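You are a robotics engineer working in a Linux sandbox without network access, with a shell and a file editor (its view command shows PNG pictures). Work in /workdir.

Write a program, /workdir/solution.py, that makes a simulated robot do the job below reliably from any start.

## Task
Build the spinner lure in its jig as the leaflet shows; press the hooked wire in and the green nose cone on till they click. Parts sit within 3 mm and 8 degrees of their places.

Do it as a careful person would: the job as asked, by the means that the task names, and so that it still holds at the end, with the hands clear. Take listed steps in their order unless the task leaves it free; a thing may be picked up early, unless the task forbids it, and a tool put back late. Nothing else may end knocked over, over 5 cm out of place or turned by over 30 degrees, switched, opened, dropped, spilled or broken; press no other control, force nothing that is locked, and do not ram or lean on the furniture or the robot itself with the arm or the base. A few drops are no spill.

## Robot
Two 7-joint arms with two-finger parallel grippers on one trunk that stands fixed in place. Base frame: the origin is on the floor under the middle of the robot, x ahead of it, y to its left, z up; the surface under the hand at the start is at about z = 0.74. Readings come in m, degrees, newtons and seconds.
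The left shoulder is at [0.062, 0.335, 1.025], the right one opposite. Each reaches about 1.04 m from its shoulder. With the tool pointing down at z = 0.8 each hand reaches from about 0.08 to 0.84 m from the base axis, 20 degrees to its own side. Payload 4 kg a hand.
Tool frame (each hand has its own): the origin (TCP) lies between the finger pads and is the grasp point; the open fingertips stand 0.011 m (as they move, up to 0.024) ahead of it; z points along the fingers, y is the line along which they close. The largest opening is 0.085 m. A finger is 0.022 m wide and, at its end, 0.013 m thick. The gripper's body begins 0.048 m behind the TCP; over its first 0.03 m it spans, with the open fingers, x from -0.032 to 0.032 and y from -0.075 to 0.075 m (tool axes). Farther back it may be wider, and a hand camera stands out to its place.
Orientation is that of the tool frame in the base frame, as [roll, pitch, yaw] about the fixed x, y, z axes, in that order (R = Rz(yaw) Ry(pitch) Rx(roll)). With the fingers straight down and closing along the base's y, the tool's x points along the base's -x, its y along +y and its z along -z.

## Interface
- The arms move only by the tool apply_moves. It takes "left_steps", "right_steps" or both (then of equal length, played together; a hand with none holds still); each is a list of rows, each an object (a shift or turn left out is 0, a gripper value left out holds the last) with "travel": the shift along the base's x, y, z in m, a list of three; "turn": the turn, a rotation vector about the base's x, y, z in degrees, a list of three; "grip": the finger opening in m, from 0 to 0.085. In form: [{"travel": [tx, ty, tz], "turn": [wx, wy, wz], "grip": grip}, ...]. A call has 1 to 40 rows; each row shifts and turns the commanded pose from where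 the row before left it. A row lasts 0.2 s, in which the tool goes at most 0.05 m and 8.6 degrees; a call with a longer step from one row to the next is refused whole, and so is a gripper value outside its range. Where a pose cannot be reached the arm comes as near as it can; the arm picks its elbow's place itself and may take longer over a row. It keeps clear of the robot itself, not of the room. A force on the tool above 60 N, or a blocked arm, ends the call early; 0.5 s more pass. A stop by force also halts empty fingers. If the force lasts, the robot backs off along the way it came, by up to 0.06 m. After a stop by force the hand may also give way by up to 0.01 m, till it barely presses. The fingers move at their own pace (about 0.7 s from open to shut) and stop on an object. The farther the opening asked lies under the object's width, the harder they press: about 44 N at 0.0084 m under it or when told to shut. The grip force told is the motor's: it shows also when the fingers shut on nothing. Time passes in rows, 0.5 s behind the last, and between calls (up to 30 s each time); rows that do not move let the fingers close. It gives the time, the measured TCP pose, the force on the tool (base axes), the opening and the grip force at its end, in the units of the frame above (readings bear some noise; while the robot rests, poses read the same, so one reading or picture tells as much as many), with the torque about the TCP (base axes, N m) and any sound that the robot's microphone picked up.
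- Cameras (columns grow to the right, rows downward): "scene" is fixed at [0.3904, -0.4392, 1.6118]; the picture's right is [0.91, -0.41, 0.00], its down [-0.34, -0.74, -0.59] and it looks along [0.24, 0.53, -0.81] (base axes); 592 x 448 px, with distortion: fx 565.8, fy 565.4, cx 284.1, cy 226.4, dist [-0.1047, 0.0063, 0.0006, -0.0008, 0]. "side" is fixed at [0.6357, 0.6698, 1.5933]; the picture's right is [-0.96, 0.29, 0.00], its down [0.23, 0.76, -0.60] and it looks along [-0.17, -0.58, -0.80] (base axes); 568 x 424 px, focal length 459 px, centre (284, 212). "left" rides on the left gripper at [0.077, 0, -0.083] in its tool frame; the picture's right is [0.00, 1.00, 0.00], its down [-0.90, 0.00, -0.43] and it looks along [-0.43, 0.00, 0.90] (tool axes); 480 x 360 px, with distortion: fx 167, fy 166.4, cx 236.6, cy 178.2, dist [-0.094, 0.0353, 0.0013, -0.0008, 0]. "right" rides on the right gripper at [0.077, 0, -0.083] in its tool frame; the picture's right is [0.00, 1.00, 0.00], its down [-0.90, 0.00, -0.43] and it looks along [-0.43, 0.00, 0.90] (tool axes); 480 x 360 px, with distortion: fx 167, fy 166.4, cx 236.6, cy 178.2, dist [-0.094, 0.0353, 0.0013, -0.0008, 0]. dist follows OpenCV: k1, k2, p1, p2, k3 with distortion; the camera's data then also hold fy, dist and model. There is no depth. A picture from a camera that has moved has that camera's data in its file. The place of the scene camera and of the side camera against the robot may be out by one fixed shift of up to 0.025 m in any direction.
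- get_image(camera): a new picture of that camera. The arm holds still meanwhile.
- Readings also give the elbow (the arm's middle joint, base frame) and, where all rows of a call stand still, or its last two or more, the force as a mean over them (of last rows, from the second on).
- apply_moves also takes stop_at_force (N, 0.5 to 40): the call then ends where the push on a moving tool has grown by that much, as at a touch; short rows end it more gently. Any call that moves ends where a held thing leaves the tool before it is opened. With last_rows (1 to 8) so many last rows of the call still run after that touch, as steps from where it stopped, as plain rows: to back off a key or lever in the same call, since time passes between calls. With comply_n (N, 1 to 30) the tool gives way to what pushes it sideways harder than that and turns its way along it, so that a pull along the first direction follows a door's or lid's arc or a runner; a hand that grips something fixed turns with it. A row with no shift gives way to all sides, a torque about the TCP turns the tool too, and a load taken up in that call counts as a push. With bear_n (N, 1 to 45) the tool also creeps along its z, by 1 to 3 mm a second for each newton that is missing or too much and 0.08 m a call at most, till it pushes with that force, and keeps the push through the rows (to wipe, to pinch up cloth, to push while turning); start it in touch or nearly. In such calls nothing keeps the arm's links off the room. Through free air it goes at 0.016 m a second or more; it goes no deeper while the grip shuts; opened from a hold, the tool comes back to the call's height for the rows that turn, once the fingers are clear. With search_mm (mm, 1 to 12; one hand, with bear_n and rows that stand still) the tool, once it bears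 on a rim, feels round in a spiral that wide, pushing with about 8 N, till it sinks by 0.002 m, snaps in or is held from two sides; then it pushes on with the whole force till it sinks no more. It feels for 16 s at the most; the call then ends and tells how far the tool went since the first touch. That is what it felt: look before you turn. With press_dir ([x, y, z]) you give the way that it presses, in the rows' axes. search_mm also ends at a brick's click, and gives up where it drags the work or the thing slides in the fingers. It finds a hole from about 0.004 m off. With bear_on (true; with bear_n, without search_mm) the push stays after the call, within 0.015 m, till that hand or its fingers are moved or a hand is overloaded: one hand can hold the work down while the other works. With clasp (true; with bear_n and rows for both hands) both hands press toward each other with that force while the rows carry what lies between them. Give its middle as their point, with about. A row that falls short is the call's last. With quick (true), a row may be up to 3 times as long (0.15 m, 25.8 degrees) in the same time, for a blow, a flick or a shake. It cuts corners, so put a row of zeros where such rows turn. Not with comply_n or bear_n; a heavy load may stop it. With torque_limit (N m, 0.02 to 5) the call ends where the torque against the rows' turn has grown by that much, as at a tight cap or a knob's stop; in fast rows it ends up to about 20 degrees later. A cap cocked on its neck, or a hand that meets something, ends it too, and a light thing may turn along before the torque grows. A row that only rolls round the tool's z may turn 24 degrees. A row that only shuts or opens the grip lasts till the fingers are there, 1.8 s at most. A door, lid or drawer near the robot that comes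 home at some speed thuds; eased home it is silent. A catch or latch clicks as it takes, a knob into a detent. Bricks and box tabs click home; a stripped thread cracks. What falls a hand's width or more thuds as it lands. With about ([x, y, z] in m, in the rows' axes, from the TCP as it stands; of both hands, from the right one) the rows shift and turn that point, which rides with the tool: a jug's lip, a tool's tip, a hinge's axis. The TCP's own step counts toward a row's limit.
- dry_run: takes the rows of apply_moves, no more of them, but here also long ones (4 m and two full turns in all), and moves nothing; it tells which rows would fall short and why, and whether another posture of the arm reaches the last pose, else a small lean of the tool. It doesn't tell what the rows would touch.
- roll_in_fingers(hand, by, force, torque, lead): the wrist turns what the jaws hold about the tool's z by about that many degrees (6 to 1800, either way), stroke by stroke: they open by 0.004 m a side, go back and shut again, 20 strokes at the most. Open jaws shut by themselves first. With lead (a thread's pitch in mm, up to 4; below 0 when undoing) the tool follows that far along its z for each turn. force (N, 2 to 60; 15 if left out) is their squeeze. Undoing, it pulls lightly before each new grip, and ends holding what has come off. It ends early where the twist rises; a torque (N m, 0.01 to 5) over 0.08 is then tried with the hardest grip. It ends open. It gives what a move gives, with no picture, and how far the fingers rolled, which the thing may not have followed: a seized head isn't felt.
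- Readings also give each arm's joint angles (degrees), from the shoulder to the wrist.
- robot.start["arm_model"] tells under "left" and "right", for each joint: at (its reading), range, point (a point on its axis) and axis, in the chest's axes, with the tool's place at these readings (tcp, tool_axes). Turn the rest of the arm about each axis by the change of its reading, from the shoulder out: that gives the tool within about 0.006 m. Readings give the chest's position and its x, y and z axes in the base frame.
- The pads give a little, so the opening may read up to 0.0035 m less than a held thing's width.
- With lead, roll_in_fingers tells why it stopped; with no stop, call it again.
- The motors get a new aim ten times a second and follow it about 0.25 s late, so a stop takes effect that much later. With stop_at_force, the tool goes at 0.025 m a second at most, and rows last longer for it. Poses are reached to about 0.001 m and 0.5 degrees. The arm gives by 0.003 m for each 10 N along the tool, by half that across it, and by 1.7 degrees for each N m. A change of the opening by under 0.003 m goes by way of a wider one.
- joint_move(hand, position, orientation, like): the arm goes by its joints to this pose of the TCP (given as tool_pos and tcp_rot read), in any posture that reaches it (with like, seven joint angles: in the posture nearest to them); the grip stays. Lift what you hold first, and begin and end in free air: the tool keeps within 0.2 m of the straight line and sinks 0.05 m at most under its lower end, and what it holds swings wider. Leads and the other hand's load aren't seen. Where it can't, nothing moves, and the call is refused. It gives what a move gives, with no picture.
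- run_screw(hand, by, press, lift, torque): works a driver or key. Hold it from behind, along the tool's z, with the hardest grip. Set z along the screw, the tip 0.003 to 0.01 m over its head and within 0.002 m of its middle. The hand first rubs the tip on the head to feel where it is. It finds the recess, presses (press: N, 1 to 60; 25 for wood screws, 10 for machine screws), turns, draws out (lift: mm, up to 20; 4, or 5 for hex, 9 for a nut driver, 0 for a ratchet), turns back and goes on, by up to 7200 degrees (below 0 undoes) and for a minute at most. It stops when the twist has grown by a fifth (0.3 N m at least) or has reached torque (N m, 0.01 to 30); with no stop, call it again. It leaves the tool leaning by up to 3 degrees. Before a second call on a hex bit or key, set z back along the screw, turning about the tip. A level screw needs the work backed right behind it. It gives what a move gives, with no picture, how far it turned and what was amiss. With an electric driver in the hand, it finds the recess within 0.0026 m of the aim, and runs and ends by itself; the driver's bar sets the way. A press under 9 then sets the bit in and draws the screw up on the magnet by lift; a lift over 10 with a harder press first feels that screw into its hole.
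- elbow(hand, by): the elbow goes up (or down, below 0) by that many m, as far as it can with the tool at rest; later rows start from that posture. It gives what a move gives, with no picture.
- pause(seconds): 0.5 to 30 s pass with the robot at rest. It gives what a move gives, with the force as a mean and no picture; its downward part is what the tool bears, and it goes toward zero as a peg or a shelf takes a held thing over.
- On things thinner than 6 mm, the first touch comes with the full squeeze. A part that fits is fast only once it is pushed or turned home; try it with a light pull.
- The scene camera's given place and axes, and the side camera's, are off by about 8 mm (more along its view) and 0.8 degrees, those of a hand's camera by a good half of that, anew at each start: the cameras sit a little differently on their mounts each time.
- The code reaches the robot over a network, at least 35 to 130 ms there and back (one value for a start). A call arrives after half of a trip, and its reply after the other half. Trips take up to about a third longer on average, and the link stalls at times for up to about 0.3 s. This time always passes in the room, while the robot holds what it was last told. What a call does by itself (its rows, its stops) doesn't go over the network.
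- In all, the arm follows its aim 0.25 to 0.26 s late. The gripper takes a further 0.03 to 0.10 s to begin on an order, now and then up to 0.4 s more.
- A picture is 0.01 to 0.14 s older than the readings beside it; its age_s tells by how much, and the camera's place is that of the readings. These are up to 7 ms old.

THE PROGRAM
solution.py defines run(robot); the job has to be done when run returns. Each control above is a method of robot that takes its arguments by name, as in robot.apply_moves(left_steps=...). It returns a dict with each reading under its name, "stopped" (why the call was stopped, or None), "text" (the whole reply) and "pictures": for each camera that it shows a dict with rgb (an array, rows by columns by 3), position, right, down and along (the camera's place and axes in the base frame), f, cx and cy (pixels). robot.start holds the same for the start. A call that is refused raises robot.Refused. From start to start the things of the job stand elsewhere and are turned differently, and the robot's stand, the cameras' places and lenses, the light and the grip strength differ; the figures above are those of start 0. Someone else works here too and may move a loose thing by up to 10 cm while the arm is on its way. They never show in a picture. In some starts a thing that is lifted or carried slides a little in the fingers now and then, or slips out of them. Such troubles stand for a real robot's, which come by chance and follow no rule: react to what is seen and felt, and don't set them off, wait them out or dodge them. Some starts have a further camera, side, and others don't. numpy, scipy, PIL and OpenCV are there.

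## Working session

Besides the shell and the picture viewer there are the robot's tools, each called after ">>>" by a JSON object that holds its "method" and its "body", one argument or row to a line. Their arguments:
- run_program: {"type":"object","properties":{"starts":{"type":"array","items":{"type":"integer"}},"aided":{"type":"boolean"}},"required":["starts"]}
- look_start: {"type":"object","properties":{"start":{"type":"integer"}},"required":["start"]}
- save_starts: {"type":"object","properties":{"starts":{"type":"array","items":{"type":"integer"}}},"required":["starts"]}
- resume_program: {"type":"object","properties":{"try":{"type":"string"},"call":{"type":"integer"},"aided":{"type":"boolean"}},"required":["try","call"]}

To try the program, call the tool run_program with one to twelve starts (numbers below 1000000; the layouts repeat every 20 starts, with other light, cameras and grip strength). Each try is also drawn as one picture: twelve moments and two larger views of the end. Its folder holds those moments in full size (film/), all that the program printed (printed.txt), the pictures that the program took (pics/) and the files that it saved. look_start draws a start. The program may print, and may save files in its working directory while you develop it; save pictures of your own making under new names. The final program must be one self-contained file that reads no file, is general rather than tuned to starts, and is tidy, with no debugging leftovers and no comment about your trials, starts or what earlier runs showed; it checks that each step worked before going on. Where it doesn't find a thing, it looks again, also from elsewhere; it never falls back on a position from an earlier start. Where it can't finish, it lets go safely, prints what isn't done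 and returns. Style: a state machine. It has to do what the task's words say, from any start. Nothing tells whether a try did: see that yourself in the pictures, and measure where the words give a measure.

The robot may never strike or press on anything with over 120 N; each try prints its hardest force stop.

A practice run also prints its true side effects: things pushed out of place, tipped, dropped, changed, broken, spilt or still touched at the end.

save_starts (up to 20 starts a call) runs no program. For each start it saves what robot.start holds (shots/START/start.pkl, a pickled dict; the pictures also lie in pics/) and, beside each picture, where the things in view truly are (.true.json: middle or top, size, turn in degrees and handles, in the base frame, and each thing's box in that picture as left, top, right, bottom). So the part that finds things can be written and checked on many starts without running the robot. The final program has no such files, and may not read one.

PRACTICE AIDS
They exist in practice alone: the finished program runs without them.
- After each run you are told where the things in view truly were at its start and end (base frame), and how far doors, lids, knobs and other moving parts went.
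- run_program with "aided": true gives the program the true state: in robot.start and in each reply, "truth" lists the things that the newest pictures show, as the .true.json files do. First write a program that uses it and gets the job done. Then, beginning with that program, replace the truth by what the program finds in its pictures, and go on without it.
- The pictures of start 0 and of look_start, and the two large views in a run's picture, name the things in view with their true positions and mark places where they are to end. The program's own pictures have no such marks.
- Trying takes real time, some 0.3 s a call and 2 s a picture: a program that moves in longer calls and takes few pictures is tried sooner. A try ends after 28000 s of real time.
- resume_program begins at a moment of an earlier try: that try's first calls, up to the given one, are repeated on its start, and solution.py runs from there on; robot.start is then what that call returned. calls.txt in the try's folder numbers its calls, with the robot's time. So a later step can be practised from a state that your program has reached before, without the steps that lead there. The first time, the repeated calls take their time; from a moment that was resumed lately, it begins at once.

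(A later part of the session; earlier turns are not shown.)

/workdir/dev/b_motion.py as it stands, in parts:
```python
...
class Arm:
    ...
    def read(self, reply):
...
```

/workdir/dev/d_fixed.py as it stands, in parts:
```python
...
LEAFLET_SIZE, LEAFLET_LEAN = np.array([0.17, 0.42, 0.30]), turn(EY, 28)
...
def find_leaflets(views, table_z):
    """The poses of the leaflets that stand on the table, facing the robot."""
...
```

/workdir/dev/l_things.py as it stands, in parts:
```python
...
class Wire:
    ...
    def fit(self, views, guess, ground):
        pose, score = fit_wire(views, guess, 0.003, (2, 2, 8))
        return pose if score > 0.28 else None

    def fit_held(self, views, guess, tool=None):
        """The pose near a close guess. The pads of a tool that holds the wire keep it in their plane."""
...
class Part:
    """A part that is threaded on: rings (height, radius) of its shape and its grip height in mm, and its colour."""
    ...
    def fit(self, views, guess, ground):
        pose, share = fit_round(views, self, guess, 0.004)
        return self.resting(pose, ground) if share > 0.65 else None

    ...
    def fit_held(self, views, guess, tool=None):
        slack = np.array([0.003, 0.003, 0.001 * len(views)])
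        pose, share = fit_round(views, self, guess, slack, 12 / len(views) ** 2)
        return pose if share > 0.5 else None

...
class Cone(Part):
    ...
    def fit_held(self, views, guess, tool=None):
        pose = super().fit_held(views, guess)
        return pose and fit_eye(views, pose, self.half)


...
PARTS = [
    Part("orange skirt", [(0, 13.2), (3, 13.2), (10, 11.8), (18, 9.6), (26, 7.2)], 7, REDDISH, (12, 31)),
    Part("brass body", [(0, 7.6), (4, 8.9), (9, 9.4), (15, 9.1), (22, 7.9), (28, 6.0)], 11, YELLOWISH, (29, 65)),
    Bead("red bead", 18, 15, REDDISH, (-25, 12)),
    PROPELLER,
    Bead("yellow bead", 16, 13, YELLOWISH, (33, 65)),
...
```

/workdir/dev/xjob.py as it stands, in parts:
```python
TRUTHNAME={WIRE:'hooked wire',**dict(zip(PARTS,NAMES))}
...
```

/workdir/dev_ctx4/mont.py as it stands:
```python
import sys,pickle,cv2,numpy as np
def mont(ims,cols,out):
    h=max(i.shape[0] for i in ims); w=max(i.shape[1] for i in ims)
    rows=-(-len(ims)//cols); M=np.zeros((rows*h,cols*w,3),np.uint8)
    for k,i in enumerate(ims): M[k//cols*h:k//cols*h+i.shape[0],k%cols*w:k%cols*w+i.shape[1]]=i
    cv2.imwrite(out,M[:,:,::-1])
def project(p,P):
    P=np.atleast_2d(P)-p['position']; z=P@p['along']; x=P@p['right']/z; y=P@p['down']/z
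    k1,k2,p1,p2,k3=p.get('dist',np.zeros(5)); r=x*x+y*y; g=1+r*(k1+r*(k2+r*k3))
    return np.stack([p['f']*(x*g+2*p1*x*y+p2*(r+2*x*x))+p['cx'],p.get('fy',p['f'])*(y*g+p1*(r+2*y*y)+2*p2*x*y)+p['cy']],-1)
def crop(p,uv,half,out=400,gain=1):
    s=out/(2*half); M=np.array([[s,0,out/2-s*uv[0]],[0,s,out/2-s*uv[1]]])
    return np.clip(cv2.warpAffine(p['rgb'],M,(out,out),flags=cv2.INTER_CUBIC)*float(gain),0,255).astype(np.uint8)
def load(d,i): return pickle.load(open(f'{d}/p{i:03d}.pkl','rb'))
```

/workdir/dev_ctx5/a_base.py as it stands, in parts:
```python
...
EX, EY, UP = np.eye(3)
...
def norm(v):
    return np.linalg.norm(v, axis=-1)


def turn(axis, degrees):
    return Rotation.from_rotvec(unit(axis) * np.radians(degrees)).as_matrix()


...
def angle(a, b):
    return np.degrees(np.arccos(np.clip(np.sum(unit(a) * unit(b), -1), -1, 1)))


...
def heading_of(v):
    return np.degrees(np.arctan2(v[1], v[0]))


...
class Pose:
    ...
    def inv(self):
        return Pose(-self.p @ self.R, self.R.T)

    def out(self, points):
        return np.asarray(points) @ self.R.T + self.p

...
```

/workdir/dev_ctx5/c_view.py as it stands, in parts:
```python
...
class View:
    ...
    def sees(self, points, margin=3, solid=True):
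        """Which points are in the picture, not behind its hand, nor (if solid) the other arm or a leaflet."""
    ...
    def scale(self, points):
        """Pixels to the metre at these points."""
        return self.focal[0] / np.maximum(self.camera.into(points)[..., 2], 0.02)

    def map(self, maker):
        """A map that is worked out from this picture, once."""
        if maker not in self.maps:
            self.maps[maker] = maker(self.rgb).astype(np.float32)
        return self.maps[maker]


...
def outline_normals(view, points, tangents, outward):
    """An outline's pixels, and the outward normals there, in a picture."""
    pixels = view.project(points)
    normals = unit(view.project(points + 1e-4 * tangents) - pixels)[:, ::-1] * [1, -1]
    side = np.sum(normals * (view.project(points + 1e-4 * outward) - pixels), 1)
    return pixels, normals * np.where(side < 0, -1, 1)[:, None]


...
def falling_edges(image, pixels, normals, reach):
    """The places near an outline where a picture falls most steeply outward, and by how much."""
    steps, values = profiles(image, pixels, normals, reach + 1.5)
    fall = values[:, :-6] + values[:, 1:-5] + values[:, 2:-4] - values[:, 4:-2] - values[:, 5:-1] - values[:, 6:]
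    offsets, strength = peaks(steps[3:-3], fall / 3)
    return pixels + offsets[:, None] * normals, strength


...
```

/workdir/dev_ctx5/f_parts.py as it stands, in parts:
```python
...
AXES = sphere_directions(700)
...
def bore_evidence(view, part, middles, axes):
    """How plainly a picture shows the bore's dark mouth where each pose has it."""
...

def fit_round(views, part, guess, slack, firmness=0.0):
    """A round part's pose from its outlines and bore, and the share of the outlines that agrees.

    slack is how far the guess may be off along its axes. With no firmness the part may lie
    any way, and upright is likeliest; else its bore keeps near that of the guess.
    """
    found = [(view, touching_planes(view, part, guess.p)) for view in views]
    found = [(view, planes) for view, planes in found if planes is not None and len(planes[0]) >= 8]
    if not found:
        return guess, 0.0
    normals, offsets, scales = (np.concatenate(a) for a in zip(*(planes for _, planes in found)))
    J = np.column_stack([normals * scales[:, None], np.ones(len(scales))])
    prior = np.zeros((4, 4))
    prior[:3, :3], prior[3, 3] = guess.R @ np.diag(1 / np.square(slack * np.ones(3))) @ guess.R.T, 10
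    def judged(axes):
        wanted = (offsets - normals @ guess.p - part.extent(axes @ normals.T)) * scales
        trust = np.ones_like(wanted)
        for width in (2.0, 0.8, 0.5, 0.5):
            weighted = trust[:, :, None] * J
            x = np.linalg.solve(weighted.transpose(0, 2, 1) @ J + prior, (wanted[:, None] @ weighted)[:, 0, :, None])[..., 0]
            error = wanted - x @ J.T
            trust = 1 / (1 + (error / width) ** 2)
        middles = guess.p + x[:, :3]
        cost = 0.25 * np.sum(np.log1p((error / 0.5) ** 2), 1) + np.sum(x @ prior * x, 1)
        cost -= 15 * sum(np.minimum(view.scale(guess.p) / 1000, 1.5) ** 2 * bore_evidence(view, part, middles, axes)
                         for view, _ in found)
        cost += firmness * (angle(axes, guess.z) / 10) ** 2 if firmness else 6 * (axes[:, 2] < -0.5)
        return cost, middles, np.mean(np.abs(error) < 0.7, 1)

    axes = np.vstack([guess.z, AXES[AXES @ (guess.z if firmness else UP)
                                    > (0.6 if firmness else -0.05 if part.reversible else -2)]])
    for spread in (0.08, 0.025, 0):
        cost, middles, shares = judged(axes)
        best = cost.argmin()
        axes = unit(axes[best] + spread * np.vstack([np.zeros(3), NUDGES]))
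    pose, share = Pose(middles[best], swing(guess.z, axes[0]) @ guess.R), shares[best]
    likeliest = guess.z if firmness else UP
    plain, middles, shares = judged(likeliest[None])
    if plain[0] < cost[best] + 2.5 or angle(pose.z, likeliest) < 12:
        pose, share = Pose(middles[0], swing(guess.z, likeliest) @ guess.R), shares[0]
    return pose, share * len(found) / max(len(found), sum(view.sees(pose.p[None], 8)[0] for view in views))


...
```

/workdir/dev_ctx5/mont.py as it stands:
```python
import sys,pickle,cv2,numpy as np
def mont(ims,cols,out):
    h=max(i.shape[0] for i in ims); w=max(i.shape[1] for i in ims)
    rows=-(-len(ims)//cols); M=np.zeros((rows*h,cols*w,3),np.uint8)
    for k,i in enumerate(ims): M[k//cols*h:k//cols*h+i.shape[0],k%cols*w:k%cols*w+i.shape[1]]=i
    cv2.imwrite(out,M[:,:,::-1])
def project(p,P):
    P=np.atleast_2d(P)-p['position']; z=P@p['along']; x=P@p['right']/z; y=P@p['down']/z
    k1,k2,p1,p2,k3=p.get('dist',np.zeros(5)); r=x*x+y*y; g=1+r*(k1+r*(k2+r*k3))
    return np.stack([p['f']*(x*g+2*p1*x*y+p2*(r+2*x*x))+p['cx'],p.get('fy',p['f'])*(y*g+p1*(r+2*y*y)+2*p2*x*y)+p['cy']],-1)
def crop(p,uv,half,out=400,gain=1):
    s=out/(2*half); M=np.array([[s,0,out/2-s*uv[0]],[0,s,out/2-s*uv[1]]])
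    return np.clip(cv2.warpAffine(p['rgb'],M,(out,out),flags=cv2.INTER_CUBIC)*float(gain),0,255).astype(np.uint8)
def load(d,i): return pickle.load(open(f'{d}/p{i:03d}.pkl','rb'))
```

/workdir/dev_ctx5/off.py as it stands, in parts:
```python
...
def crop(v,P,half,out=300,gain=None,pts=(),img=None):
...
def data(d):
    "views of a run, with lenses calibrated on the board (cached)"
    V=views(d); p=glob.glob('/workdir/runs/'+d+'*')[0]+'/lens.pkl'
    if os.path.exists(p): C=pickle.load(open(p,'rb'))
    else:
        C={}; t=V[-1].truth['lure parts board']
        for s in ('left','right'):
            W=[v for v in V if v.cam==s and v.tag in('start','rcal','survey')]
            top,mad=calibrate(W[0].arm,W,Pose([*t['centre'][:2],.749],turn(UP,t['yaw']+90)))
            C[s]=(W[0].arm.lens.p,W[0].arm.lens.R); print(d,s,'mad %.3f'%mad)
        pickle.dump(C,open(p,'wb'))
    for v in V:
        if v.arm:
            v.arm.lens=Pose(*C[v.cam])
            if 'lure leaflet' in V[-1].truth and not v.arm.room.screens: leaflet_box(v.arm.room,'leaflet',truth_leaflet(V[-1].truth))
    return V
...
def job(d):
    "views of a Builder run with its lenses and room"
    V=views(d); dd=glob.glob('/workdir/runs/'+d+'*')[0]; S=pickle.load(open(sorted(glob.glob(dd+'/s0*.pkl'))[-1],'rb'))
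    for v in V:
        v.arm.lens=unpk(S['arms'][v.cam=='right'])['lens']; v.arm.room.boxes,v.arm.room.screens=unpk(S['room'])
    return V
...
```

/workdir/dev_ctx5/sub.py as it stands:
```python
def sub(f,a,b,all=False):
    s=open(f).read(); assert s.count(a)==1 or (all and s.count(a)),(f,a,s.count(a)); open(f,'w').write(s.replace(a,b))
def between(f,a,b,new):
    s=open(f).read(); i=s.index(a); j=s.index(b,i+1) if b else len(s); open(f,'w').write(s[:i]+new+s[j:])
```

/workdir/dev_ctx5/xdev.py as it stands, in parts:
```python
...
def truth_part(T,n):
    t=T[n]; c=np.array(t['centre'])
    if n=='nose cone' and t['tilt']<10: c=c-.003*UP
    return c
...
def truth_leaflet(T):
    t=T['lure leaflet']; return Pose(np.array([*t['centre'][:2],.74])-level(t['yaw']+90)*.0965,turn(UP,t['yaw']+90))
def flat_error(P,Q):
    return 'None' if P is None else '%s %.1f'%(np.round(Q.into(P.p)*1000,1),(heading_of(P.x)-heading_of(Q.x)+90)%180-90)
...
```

View /tmp/m.png

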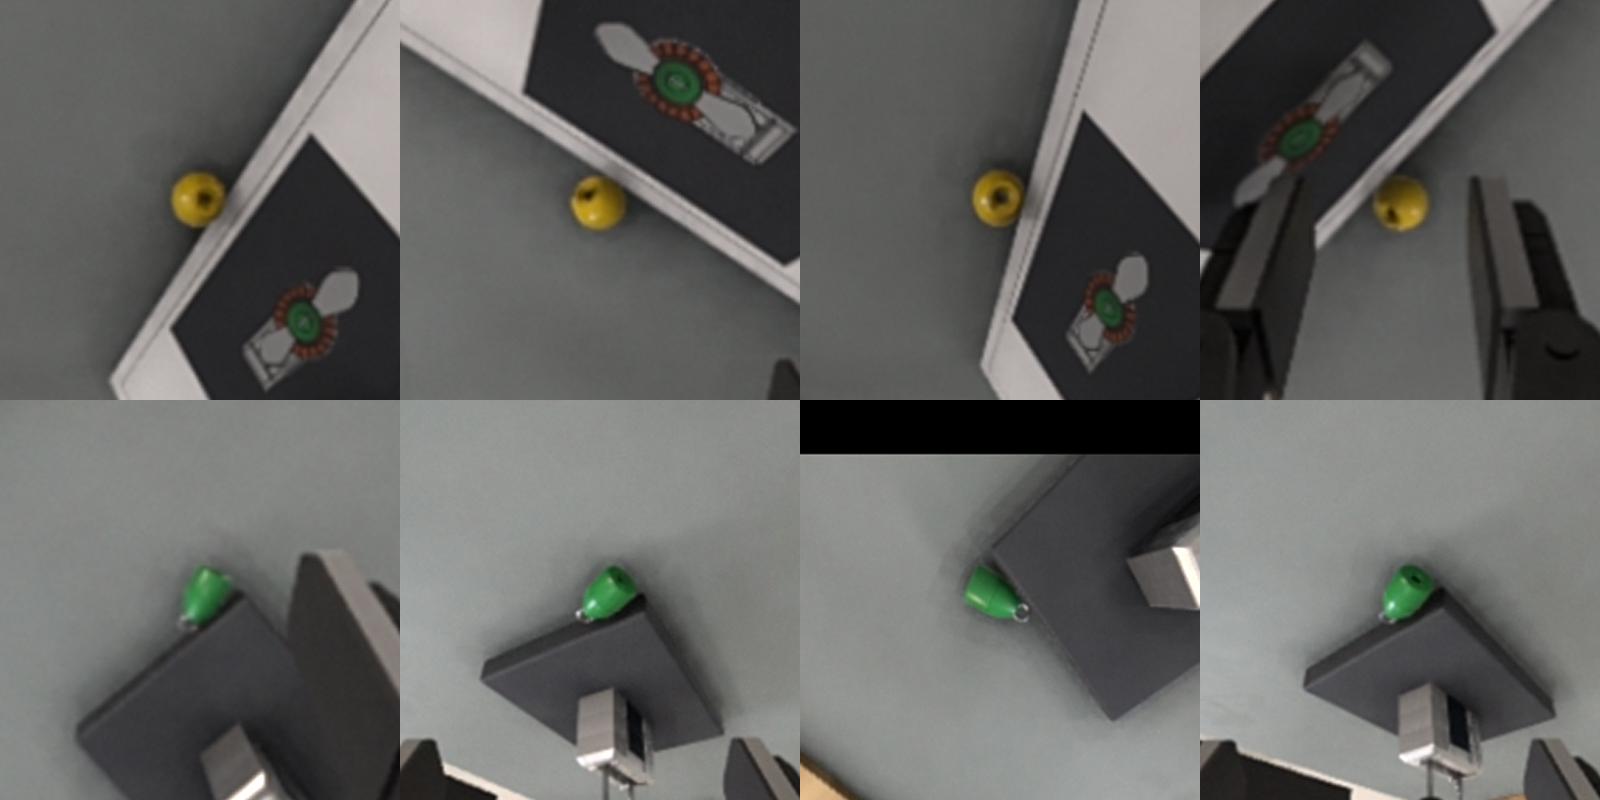

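```bash
cd /workdir/runs && cat > /tmp/t1.py <<'EOF'
exec(open('/workdir/dev/off.py').read())
def leaflet_outline():
    _, width, height = LEAFLET_SIZE
    face = LEAFLET_LEAN[:, 2]
    foot = np.outer(np.linspace(-0.48, 0.48, 40), width * EY)
    flank = np.outer(np.linspace(0.03, 0.6, 12), height * face)
    return (np.vstack([foot, flank + width / 2 * EY, flank - width / 2 * EY]),
            np.repeat([EY, face, face], [40, 12, 12], 0), np.repeat([-face, EY, -EY], [40, 12, 12], 0))
def match_leaflet(view, leaflet, reach):
    points, tangents, outward = leaflet_outline()
    keep = view.sees(leaflet.out(points), 3 + reach, solid=False)
    pixels, normals = outline_normals(view, leaflet.out(points[keep]), tangents[keep] @ leaflet.R.T, outward[keep] @ leaflet.R.T)
    edges, strength = falling_edges(view.map(lightness), pixels, normals, reach)
    return points[keep], edges, normals, np.clip(strength / 0.15 - 0.5, 0, 1)
ims=[]
for d in sorted(glob.glob('/workdir/runs/02[014]_*')):
    r=os.path.basename(d); V=job(r); out=[]
    W=[v for v in V if v.tag.startswith(('calibrate','find_w'))]; TL=truth_leaflet(W[-1].truth)
    scr=dict(V[0].arm.room.screens)
    first=[p@Pose(LEAFLET_LEAN@(LEAFLET_SIZE*[.5,0,.5]),LEAFLET_LEAN).inv() for p,_ in scr.values()]
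    for v in V: v.arm.room.screens={}
    t0=time.time(); L=find_leaflets(W,.74); t=time.time()-t0
    near=lambda L:min(L,key=lambda p:norm(p.p-TL.p),default=None)
    F,ag=fit(W[4:],near(L),match_leaflet,(4,2,1.5),[.01,.01,1e-5,1e-5,1e-5,.03])
    print(r,len(first),flat_error(near(first),TL),'|',len(L),flat_error(near(L),TL),'%.1fs'%t,'|',flat_error(F,TL),np.round(ag))
    if r=='024_start70':
        pts=leaflet_outline()[0]
        ims=[crop(v,TL.p,.25,400,pts=[TL.out(pts),near(first).out(pts)]) for v in W]
mont(ims,4,'/tmp/m.png')
EOF
python3 /tmp/t1.py
```

```text
020_start20 1 [2.5 0.6 0. ] -1.1 | 1 [3.2 1.7 0. ] -0.8 3.6s | [ 4.9 -0.3  0. ] 0.6 [ 0.  8. 19.  0. 14. 24.  0.  0.]
020_start44 2 [ 2.4 -2.7  0. ] 0.0 | 2 [3.4 4.  0. ] 0.2 2.6s | [ 5.6  2.7 -0. ] 0.1 [12.  8.  4. 13. 24. 39.  0.  0.]
020_start45 1 [3.6 2.6 0. ] -1.3 | 2 [2.2 3.6 0. ] -1.1 3.5s | [4.  0.8 0. ] -0.2 [13. 17. 31. 16. 30. 40. 25. 11.]
020_start47 1 [0.8 0.7 0. ] -0.3 | 1 [4.9 2.8 0. ] -1.1 3.5s | [4.4 1.1 0. ] -0.3 [ 4. 20. 35.  0. 16. 31.  9. 11.]
020_start48 1 [8.3 2.1 0. ] -0.1 | 3 [2.6 1.3 0. ] 0.4 2.6s | [5.  0.1 0. ] 0.7 [12. 22. 37.  4. 16. 38. 14. 15.]
020_start49 3 [1.8 4.3 0. ] 0.0 | 3 [1.9 3.8 0. ] -0.7 2.2s | [ 3.9  2.7 -0. ] -0.1 [12. 24. 21. 12. 26. 43.  7.  0.]
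021_start51 2 [3.1 4.1 0. ] 0.3 | 2 [3.4 1.6 0. ] -0.6 2.3s | [5.  2.9 0. ] 0.6 [13. 15. 13. 15. 28. 35. 11.  0.]
021_start52 1 [4.5 2.6 0. ] -0.6 | 1 [3.4 3.1 0. ] -1.4 3.4s | [4.5 1.1 0. ] -0.2 [ 9.  8. 11. 17. 36. 28. 17.  0.]
021_start54 1 [1.5 7.4 0. ] -0.5 | 1 [3.  4.1 0. ] -1.4 3.3s | [4.  3.5 0. ] -0.5 [15. 24. 28. 16. 32. 35. 33. 28.]
021_start55 1 [ 4.7 -2.3  0. ] -1.0 | 1 [0.4 2.6 0. ] -1.1 2.6s | [3.8 2.5 0. ] -0.3 [13. 20. 29. 10. 28. 30.  9.  0.]
021_start58 2 [-0.  5.  0.] -1.0 | 2 [3.4 0.2 0. ] 0.4 2.7s | [4.9 0.7 0. ] 0.5 [ 0. 16. 29.  0.  9. 28.  0.  0.]
021_start65 2 [ 1.4 -0.7  0. ] -1.0 | 1 [1.2 2.7 0. ] -0.9 2.1s | [3.7 1.  0. ] -0.1 [11. 21. 34. 16. 29. 30. 25. 12.]
021_start68 1 [0.9 2.3 0. ] 0.1 | 1 [3.1 1.8 0. ] 0.1 2.3s | [4.2 0.3 0. ] 0.6 [ 6.  7. 25.  4. 20. 35. 12. 14.]
024_start51 2 [3.7 3.8 0. ] 0.1 | 2 [3.1 2.5 0. ] -0.5 2.1s | [4.8 3.1 0. ] 0.6 [13.  6. 12. 16. 29. 35. 11.  0.]
024_start70 1 [19.5 -2.4  0. ] 0.7 | 1 [1.6 0.6 0. ] 0.8 3.0s | [4.1 1.5 0. ] 0.5 [14. 35. 27. 13. 28. 37.  0.  0.]
024_start73 2 [-1.5  1.8  0. ] -0.9 | 1 [1.6 2.8 0. ] -0.0 1.8s | [4.3 1.  0. ] 0.2 [ 9.  2. 20.  2. 15. 40.  0.]
024_start76 1 [1.4 6.2 0. ] -0.9 | 2 [3.7 5.8 0. ] -1.4 2.3s | [5.2 4.8 0. ] -0.7 [17. 21.  7.  1. 17. 23. 20.  0.]
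024_start77 2 [ 5.7 -2.7  0. ] 0.2 | 2 [1.6 2.2 0. ] -0.3 2.9s | [ 3.5 -0.5  0. ] 0.6 [16. 33. 30. 17. 35. 34. 29. 15.]
024_start79 1 [3.5 1.4 0. ] -0.9 | 1 [0.9 4.5 0. ] -0.4 2.1s | [4.8 2.7 0. ] 0.1 [ 9. 25. 21. 13. 26. 40.  0.  0.]
```

View /tmp/m.png

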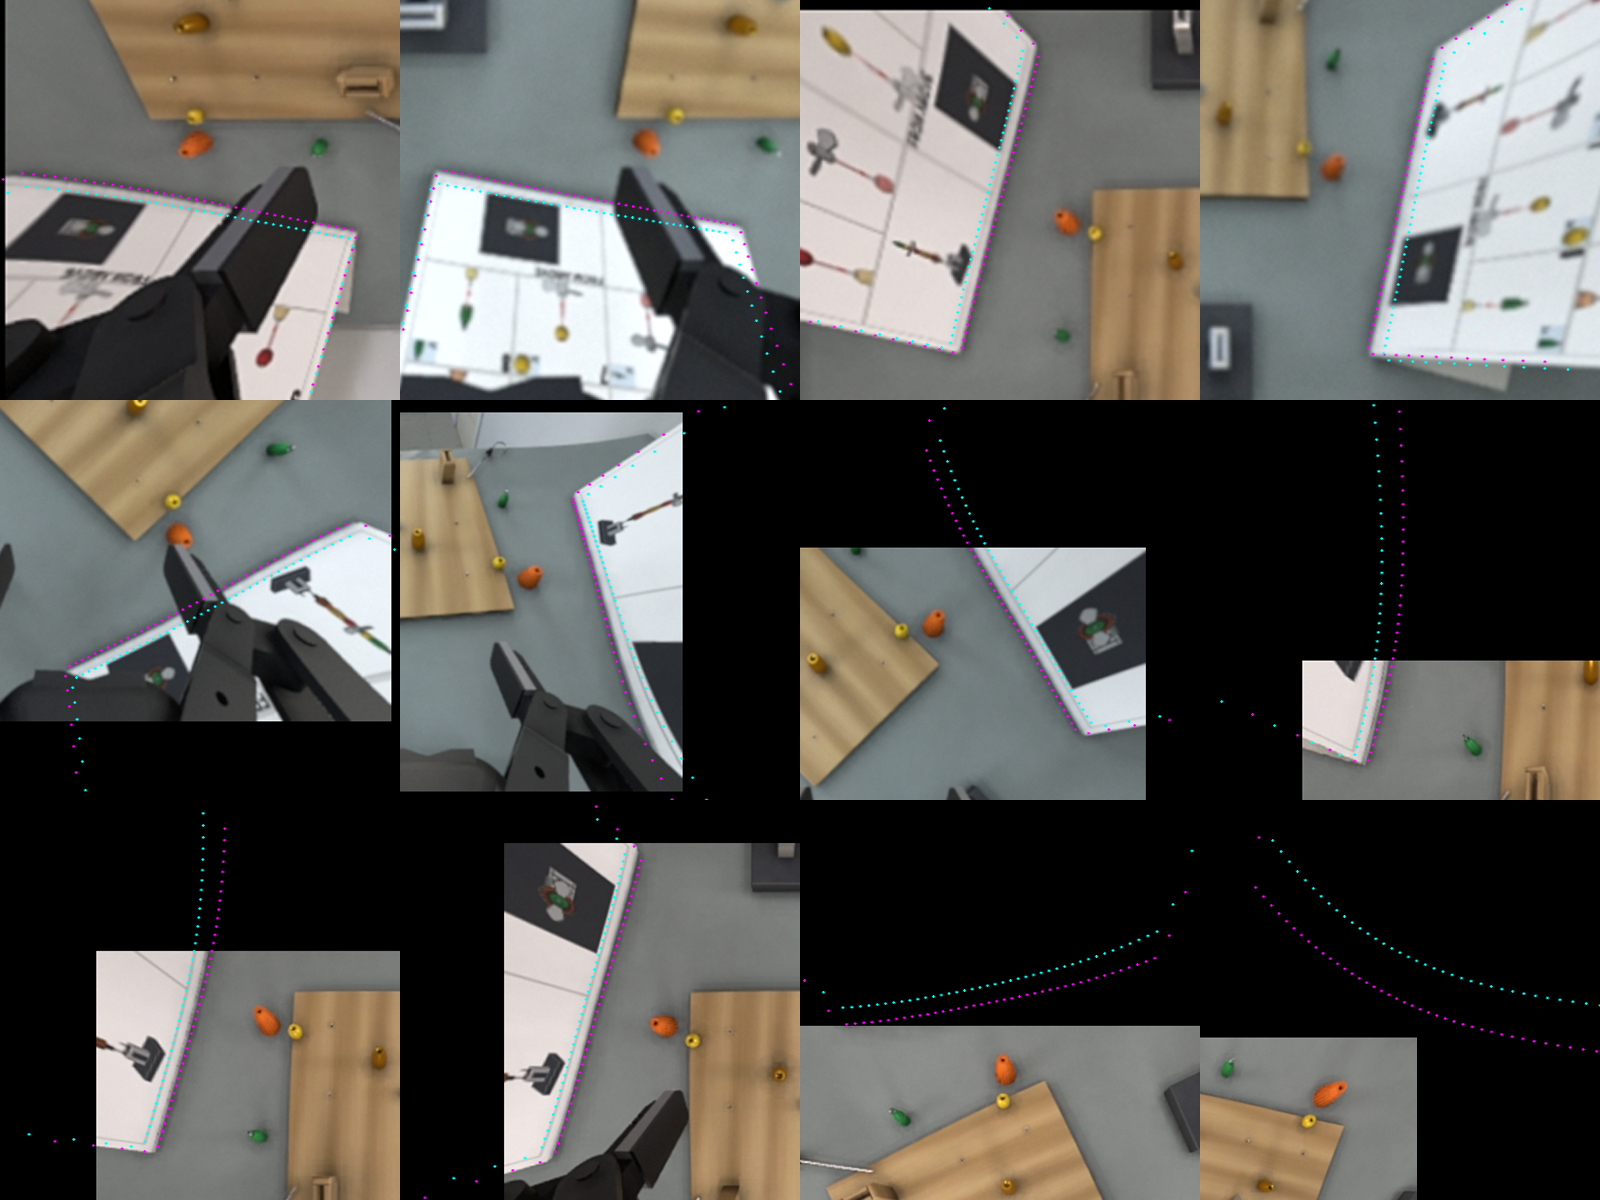

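```bash
cd /workdir/runs && awk '/^locate:red/{p=1} /^locate:prop/{p=0} p' 024_start51/log.txt | cut -c1-175; echo; awk '/^locate:yellow/{p=1} /^thread:yellow/{p=0} p' 024_start73/log.txt | cut -c1-140;  echo; awk '/^locate:prop/{p=1} /^thread:prop/{p=0} p' 024_start77/log.txt | cut -c1-140
```

```text
locate:red bead c221 p45 t446 cpu60
  at [ 0.3 -0.3 -0.5] tilt 0/5 pick
pick:red bead c228 p47 t459 cpu62
  grasp cost 0.0 open 34/18 head -135 tilt 38 [-7.1  0.  19.7]
  gap 17.7 [-0.2  0.6  1.9]
thread:red bead c236 p48 t474 cpu64
  shaft 3 [-0.3 -0.4  0. ] dir -0.8 tilt 0.0 roll 0
  load(3) [0.  0.2 1. ] tilt 16/40 moved [-5.7  0.3  2.8] [  4. -15.   3.] gap 17.2
thread:red bead c250 p51 t493 cpu65
  shaft 3 [-0.2  0.1  0. ] dir -0.9 tilt 0.0 roll 0
  load(3) [-0.3  0.9  0.3] tilt 0/54 moved [ 0.1 -0.3 -0.4] [-0.  0. -0.] gap 17.2
    felt [ 412.4 -199.3  940.3] [ 0.6 -1.1  2.4] ('stopped in row 1 (left hand): it sank and bears again, or is held from two sides; the commanded pose is now th', None)
  shaft 3 [-0.1  0.6  0. ] dir -0.4 tilt 0.0 roll 0
  load(3) [-0.1  0.8  0.5] tilt 0/53 moved [-0.4  0.3  0.4] [-0.  0.  0.] gap 17.2
    felt [ 409.1 -197.5  933.9] [1.1 0.8 0.8] ('stopped in row 1 (left hand): it sank and bears again, or is held from two sides; the commanded pose is now th', None)
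  shaft 3 [ 0.3 -1.1  0. ] dir -0.7 tilt 0.0 roll 0
  load(3) [0.1 0.2 1.1] tilt 0/47 moved [-0.7 -0.3 -0.6] [-0. -0. -0.] gap 16.0
    felt [ 419.4 -203.6  934.3] [ 0.7 -0.6  0.4] ('stopped in row 1 (left hand): it sank and bears again, or is held from two sides; the commanded pose is now th', None)
  shaft 3 [-0.3 -0.2  0. ] dir -0.8 tilt 0.0 roll 0
  load(3) [-0.4  0.2  0.7] tilt 0/40 moved [-0.5  0.2 -0.3] [0. 0. 0.] gap 16.0
    felt [ 419.6 -196.   928.2] [ 2.8 -1.3  0.2] ('stopped in row 1 (left hand): it sank and bears again, or is held from two sides; the commanded pose is now th', None)
  !! the red bead does not go onto the wire
recover:red bead c313 p63 t602 cpu70
  laid [ 0.1 -7.4  0.3] tilt 6/84 lean 6
locate:red bead c322 p63 t622 cpu70
  places(5) red  [-0.7  0.1  0.9] tilt 82/84 | prop [-0.4  0.7  1.6] yaw 0 tilt 2/0 | yell [-1.3  1.1  1.8] tilt 27/59 | nose [1.6 1.4 2.9] tilt 81/98 yaw -73
  at [-0.7  0.1  0.9] tilt 82/84 locate
locate:red bead c339 p71 t655 cpu86
  at [-0.5 -0.4  0. ] tilt 84/84 pick
pick:red bead c345 p74 t678 cpu88
set_aside:red bead c345 p74 t678 cpu89
  grasp cost 3.3 open 34/18 head 99 tilt 8 [-6.4  0.  19. ]
  gap 17.2 [-0.4 -0.7 -0.5]
  laid [3.4 2.5 2. ] tilt 21/0 lean 21
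locate:red bead c365 p75 t721 cpu95
  at [-0.3 -0.4  0.5] tilt 0/0 pick
pick:red bead c373 p77 t733 cpu98
  grasp cost 0.0 open 34/18 head -122 tilt 38 [-7.1  0.  19.7]
  gap 17.8 [-0.1  0.  -0.4]
thread:red bead c385 p78 t757 cpu99
  shaft 3 [-0.4  0.1  0. ] dir -0.3 tilt 0.0 roll 0
  load(3) [-0.4  0.8 -0.2] tilt 0/0 moved [0.  0.  0.2] [-0. -0.  0.] gap 17.8
    felt [ 410.1 -200.6  885.1] [-0.1  0.5  0.2] ('stopped in row 1 (left hand): it sank and bears again, or is held from two sides; the commanded pose is now th', None)
slide_down:red bead c402 p81 t785 cpu101
check:red bead c405 p81 t789 cpu101
  seated [-0.3  0.7 -0.4] tilt 0/0 False [-0.6 -0.5  0.1]
  TRUE [0.41, -0.201, 0.886] 51.0 0 jig [0.411, -0.214] -88.0
next_thing:red bead c407 p83 t789 cpu101

locate:yellow bead c265 p53 t539 cpu76
  at [-0.3 -0.4  0.5] tilt 0/0 pick
pick:yellow bead c270 p55 t554 cpu78
  grasp cost 0.2 open 32/16 head 165 tilt 38 [-7.6 -0.  20.2]
  gap 0.0 [ 0.  -0.4  0.4]
  !! the left hand has no proper hold of the yellow bead
recover:yellow bead c281 p56 t569 cpu80
locate:yellow bead c286 p56 t579 cpu80
  at [23.  63.9  0.5] tilt 0/0 search
search:yellow bead c292 p58 t598 cpu82
    no view left [0.225 0.197 0.74 ] [-20 -45   5]
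  places(2) yell [-0.8 -0.2  1.9] tilt 0/0
locate:yellow bead c296 p60 t606 cpu82
  at [-0.5 -0.3  0.5] tilt 0/0 pick
pick:yellow bead c301 p62 t625 cpu84
  grasp cost 0.2 open 32/16 head 165 tilt 38 [-7.6 -0.  20.2]
  gap 15.7 [ 0.4  0.1 -0.8]

locate:propeller c221 p45 t423 cpu60
  at [-0.2 -1.   0. ] yaw 0 tilt 0/0 pick
pick:propeller c228 p47 t433 cpu63
  grasp cost 0.0 open 28/12 head 163 tilt 38 [-7.3 -0.  20. ]
  gap 0.2 [-1.   1.3 -0.1]
  !! the left hand has no proper hold of the propeller
recover:propeller c239 p48 t451 cpu64
locate:propeller c244 p48 t461 cpu64
  at [ -4.2 -59.9   0. ] yaw -1 tilt 62/0 search
search:propeller c250 p50 t473 cpu67
  places(3) prop [0.2 0.7 1.2] yaw 0 tilt 3/0
locate:propeller c257 p53 t490 cpu70
  at [0.5 1.5 0. ] yaw -0 tilt 0/0 pick
pick:propeller c265 p55 t505 cpu73
  grasp cost 0.0 open 28/12 head 164 tilt 38 [-7.3  0.  20. ]
  gap 12.3 [-0.2 -0.1  0.1]
```

```bash
cd /workdir/runs && cat > /tmp/t3.py <<'EOF'
exec(open('/workdir/dev/off.py').read())
V=job('024_start51'); ims=[]
for i in list(range(47,63)):
    v=V[i]; t=v.truth['red bead']; print(i,v.cam,t['centre'],t['tilt'],t['yaw'])
    if i<59: ims.append(crop(v,t['centre'],.022,260))
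mont(ims,6,'/tmp/m.png')
part=PARTS[2]
for a in (48,51,54,57,60):
    W=V[a:a+3]; g=Pose(W[-1].truth['red bead']['centre'])
    print(a,[ (f,round(angle(P.z,UP)),round(heading_of(P.z)),round(s,2)) for f in (0,0.3,1.33) for P,s in [fit_round(W,part,g,np.array([.003]*3),f)]])
EOF
python3 /tmp/t3.py
```

```text
47 left [0.351, 0.179, 0.757] 5 11.0
48 right [0.409, -0.199, 0.947] 40 73.0
49 right [0.409, -0.199, 0.947] 40 73.0
50 left [0.409, -0.199, 0.947] 40 73.0
51 right [0.41, -0.203, 0.953] 54 79.0
52 right [0.41, -0.203, 0.953] 54 79.0
53 left [0.41, -0.203, 0.953] 54 79.0
54 right [0.409, -0.203, 0.952] 53 79.0
55 right [0.409, -0.203, 0.952] 53 79.0
56 left [0.409, -0.203, 0.952] 53 79.0
57 right [0.409, -0.201, 0.953] 47 101.0
58 right [0.409, -0.201, 0.952] 47 101.0
59 left [0.409, -0.201, 0.952] 47 101.0
60 right [0.41, -0.201, 0.953] 40 100.0
61 right [0.41, -0.201, 0.953] 40 100.0
62 left [0.41, -0.201, 0.953] 40 100.0
48 [(0, 54, -153, np.float64(0.9)), (0.3, 24, -105, np.float64(0.92)), (1.33, 16, -106, np.float64(0.92))]
51 [(0, 57, 106, np.float64(0.81)), (0.3, 0, 0, np.float64(0.8)), (1.33, 0, 0, np.float64(0.8))]
54 [(0, 57, 102, np.float64(0.93)), (0.3, 15, -146, np.float64(0.91)), (1.33, 0, 0, np.float64(0.93))]
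57 [(0, 48, 100, np.float64(0.89)), (0.3, 0, 0, np.float64(0.91)), (1.33, 0, 0, np.float64(0.91))]
60 [(0, 43, 100, np.float64(0.91)), (0.3, 39, 99, np.float64(0.93)), (1.33, 0, 0, np.float64(0.93))]
```

View /tmp/m.png

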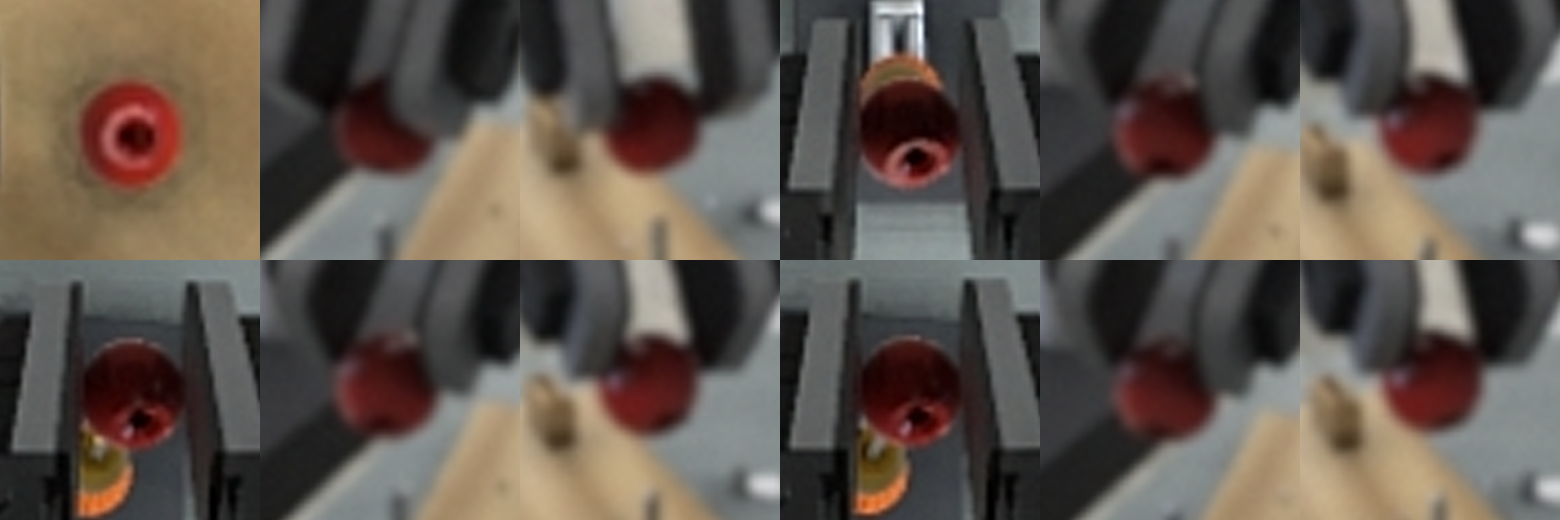

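```bash
cd /workdir/dev && cat > /tmp/ed.py <<'EOF'
exec(open('/workdir/dev/sub.py').read())
sub('f_parts.py','''def fit_round(views, part, guess, slack, firmness=0.0):
    """A round part's pose from its outlines and bore, and the share of the outlines that agrees.

    slack is how far the guess may be off along its axes. With no firmness the part may lie
    any way, and upright is likeliest; else its bore keeps near that of the guess.
    """''','''def fit_round(views, part, guess, slack, unlikely=None):
    """A round part's pose from its outlines and bore, and the share of the outlines that agrees.

    slack is how far the guess may be off along its axes, and unlikely gives a cost for directions
    of the bore other than the guess's. Without it the part may lie any way, and upright is likeliest.
    """''')
sub('f_parts.py','''firmness * (angle(axes, guess.z) / 10) ** 2 if firmness else 6''','''unlikely(axes) if unlikely else 6''')
sub('f_parts.py','''    axes = np.vstack([guess.z, AXES[AXES @ (guess.z if firmness else UP)
                                    > (0.6 if firmness else -0.05 if part.reversible else -2)]])
''','''    likeliest = guess.z if unlikely else UP
    axes = np.vstack([guess.z, AXES[AXES @ likeliest > (-0.05 if unlikely or part.reversible else -2)]])
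''')
sub('f_parts.py','''    likeliest = guess.z if firmness else UP
''','')
sub('l_things.py','''        slack = np.array([0.003, 0.003, 0.001 * len(views)])
        pose, share = fit_round(views, self, guess, slack, 12 / len(views) ** 2)
''','''        def unlikely(axes):
            """Between the pads of a tool, a part rolls about the line along which they close."""
            lean = angle(axes, guess.z) / 10
            if tool is None or len(views) < 2:
                return 12 * (lean / len(views)) ** 2
            return KK[0] * np.log1p(lean ** 2) + ((axes - guess.z) @ tool.y / KK[1]) ** 2

        pose, share = fit_round(views, self, guess, np.array([0.003, 0.003, 0.001 * len(views)]), unlikely)
''')
sub('l_things.py','pose = super().fit_held(views, guess)','pose = super().fit_held(views, guess, tool)')
EOF
python3 /tmp/ed.py
cat > /tmp/t1.py <<'EOF'
exec(open('/workdir/dev/off.py').read())
import itertools
D=[]
for d in sorted(glob.glob('/workdir/runs/02[014]_*')):
    r=os.path.basename(d); V=job(r); g=[]
    for v in V:
        if not v.tag.startswith('thread') or 'prop' in v.tag: g=[]; continue
        g.append(v)
        if v.cam=='left':
            part=next(p for p in PARTS if p.name==v.tag[7:]); t=v.truth[TRUTHNAME[part]]
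            D.append((r,v.i,part,g,Pose(truth_part(v.truth,TRUTHNAME[part])),v.tool,min(t['tilt'],180-t['tilt']))); g=[]
print(len(D))
for KK in ((1.0,.15),(0.5,.1),(2,.15)):
    E=[]
    for r,i,part,g,G,tool,tilt in D:
        P=Part.fit_held(part,g,G,tool); e=None if P is None else round(angle(P.z,UP))
        if e is None or e>0 or tilt>6: E.append('%s/%d %s %s/%d'%(r[-2:],i,part.name[:3],e,tilt)+(' h%.0f'%(heading_of(P.z)-heading_of(tool.z)) if e else ''))
    print(KK,' | '.join(E))
EOF
python3 /tmp/t1.py
```

```text
99
(1.0, 0.15) 20/42 red 35/0 h177 | 20/69 yel 39/0 h175 | 44/47 red 36/0 h177 | 44/69 yel 40/4 h190 | 47/42 red 34/0 h183 | 47/58 yel 34/2 h166 | 48/50 red 36/0 h183 | 49/43 red 24/0 h188 | 51/26 ora None/2 | 52/81 yel 42/1 h182 | 58/58 red 40/2 h183 | 58/86 yel 29/1 h188 | 65/42 red 44/0 h182 | 51/50 red 23/40 h-11 | 51/53 red 57/54 h196 | 51/56 red 56/53 h192 | 51/59 red 48/47 h190 | 51/62 red 42/40 h189 | 51/80 red 41/0 h185 | 70/45 red 42/0 h162 | 70/94 yel 35/7 h188 | 70/96 yel 20/13 h196 | 73/24 ora None/0 | 73/40 red 28/0 h183 | 73/65 yel 36/0 h171 | 77/42 red 38/1 h173 | 77/68 yel 44/1 h184
(0.5, 0.1) 20/42 red 35/0 h177 | 20/69 yel 40/0 h175 | 44/47 red 36/0 h177 | 44/69 yel 41/4 h182 | 45/42 red 37/1 h178 | 47/42 red 35/0 h183 | 47/58 yel 36/2 h180 | 48/50 red 36/0 h183 | 49/43 red 24/0 h185 | 49/63 yel 37/0 h184 | 51/26 ora None/2 | 52/65 red 44/0 h183 | 52/81 yel 42/1 h182 | 54/45 red 46/3 h177 | 58/58 red 40/2 h183 | 58/86 yel 33/1 h182 | 65/42 red 44/0 h182 | 51/50 red 22/40 h-9 | 51/53 red 57/54 h196 | 51/56 red 55/53 h192 | 51/59 red 48/47 h190 | 51/62 red 43/40 h188 | 51/80 red 41/0 h185 | 51/111 nos 12/0 h-5 | 70/45 red 38/0 h179 | 70/94 yel 35/7 h185 | 70/96 yel 20/13 h196 | 73/24 ora None/0 | 73/40 red 28/0 h182 | 73/65 yel 36/0 h173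 | 76/42 red 31/1 h183 | 77/42 red 38/1 h174 | 77/68 yel 44/1 h183 | 79/63 yel 41/0 h189
(2, 0.15) 44/47 red 35/0 h179 | 47/42 red 33/0 h182 | 48/50 red 36/0 h183 | 51/26 ora None/2 | 52/81 yel 42/1 h182 | 58/58 red 40/2 h183 | 58/86 yel 28/1 h188 | 51/50 red 23/40 h-11 | 51/53 red 0/54 | 51/56 red 0/53 | 51/59 red 0/47 | 51/62 red 41/40 h189 | 51/80 red 41/0 h185 | 70/45 red 42/0 h162 | 70/94 yel 33/7 h187 | 70/96 yel 20/13 h196 | 73/24 ora None/0 | 73/40 red 28/0 h183 | 73/65 yel 36/0 h172 | 77/68 yel 44/1 h184
```

```bash
cd /workdir/dev && cat > /tmp/t1.py <<'EOF'
exec(open('/workdir/dev/off.py').read())
import itertools
D=[]
for d in sorted(glob.glob('/workdir/runs/02[014]_*')):
    r=os.path.basename(d); V=job(r); g=[]
    for v in V:
        if not v.tag.startswith('thread') or 'bead' not in v.tag: g=[]; continue
        g.append(v)
        if v.cam=='left':
            part=next(p for p in PARTS if p.name==v.tag[7:]); t=v.truth[TRUTHNAME[part]]
            D.append((r,v.i,part,g,Pose(truth_part(v.truth,TRUTHNAME[part])),v.tool,min(t['tilt'],180-t['tilt']))); g=[]
KK=(0.5,.1); ims=[]
for r,i,part,g,G,tool,tilt in D:
    P=Part.fit_held(part,g,G,tool); v=g[-1]
    leans=np.arange(-70,71,10); axes=np.array([turn(tool.y,a)@UP for a in leans]); mid=np.tile(P.p,(len(axes),1))
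    ev=[15*min(w.scale(P.p)/1000,1.5)**2*bore_evidence(w,part,mid,axes) for w in g]
    im=crop(v,P.p,.013,160,pts=[P.p+UP*(part.half-.002)]); cv2.putText(im,'%d/%d'%(angle(P.z,UP),tilt),(2,12),0,.45,(255,255,255)); ims.append(im)
    if len(ims)<=24 and len(ims)%2 or tilt>6: print(r[-2:],i,tilt,np.round(ev[-1]).astype(int),np.round(sum(ev[:-1])).astype(int))
mont(ims,10,'/tmp/m.png')
EOF
python3 /tmp/t1.py
```

```text
20 42 0 [ 0 -1 -2 -2 -2 -2 -2 -2 -2  0  4  3  0 -1  0] [-3 -3 -3 -3 -2  0  1  0  0  0  0  0 -1 -2 -3]
44 47 0 [ 0 -1 -2 -2 -2 -2 -2 -2 -2  0  5  6  1  0  0] [-3 -3 -2 -2 -1  1  2  0  0  0  0  0 -1 -2 -3]
45 42 1 [ 0 -1 -2 -2 -2 -2 -2 -2 -2 -2  2  1  0 -1  0] [-3 -3 -2 -1  0  0  0  0  0  0  0  0 -1 -2 -3]
47 42 0 [ 0 -1 -2 -2 -2 -2 -2 -2 -2  1  6  5  1 -1  0] [-3 -3 -2 -1 -1  0  0  0  0  0  0  0 -1 -2 -3]
48 50 0 [-1 -2 -2 -2 -2 -2 -2 -2 -2  0  5  6  4  0  0] [-3 -3 -2  0  0 -1  0  0  0  0  0  0 -1 -3 -3]
49 63 0 [ 0 -1 -2 -2 -2 -2 -2 -2  1  1  3  3  0 -1  0] [-3 -3 -3 -3 -3 -3 -1  0  0  0  0  0 -1 -2 -3]
52 81 1 [ 0 -1 -2 -2 -2 -2 -2 -2 -2  1  5  7  4  1  0] [ 1  1  1 -1 -3 -3 -2 -1  0  0  0  0 -1 -2 -3]
54 65 0 [ 0 -1 -2 -2 -2 -2 -2 -2 -2 -2 -1  0  0 -1  0] [-3 -3 -2  0  1  0 -1  0  0  0  0  0 -1 -3 -3]
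55 58 0 [ 0 -1 -2 -2 -2 -2 -2 -2 -2 -2 -1  0 -1  0  0] [-3 -3 -1  1  2  3  1  0  0  0  0  0 -1 -3 -3]
58 86 1 [ 0 -1 -2 -2 -2 -2 -2 -2 -1  3  6  5  3  0  0] [-1 -2 -3 -3 -2 -3 -2 -1  0  0  0  0  0 -2 -2]
65 62 3 [ 0 -1 -2 -2 -2 -2 -2 -2 -2 -2 -2 -1  1  0  0] [-3 -3 -1  0  0  0  1  0  0  0  0  0 -1 -2 -3]
68 50 1 [ 0 -1 -2 -2 -2 -2 -2 -2 -2  0  1  1 -1 -1  0] [-3 -3 -3 -3 -2  0  1  0  0  0  0  0 -1 -3 -3]
51 50 40 [-1 -2 -2  0  2  5  1 -2 -2 -2 -2  2  2  1  0] [-3 -1 -1 -1  0  0 -1  0  0  0  0  0  0 -2 -3]
51 53 54 [ 0  0 -1 -2 -1 -1  0 -2 -2 -2 -2  1  5  5  2] [-3 -3 -3 -2 -1  0  0  0  0  0  0  0  0 -1 -2]
51 56 53 [ 0  0 -1 -2 -1 -1  0 -2 -2 -2 -2  0  3  3  2] [-3 -3 -3 -3 -2  0  0  0  0  0  0  0  0 -1 -3]
51 59 47 [ 0  0 -1 -1  1  1  3 -1 -2 -2 -2  3  6  4  1] [-3 -3 -3 -3 -2  0  0  0  0  0  0  0  0 -2 -3]
51 62 40 [ 0  0 -1 -1  0  2 -2 -2 -2 -2  2 11 10  5  2] [-3 -3 -3 -3 -1  1  0  0  0  0  0  0 -1 -2 -3]
70 94 7 [ 0  0 -2 -3 -3 -3 -3 -3 -2  4  6  7  5  1 -1] [-3 -2 -2 -1 -1  0  0  0  0  0  0  0 -1 -2 -3]
70 96 13 [-2 -3 -3 -3 -3 -3 -3 -3 -1  7  5  4  1  0  0] [-1 -1 -1 -1 -1 -1  1  1  0  0  0  0 -1 -1 -1]
```

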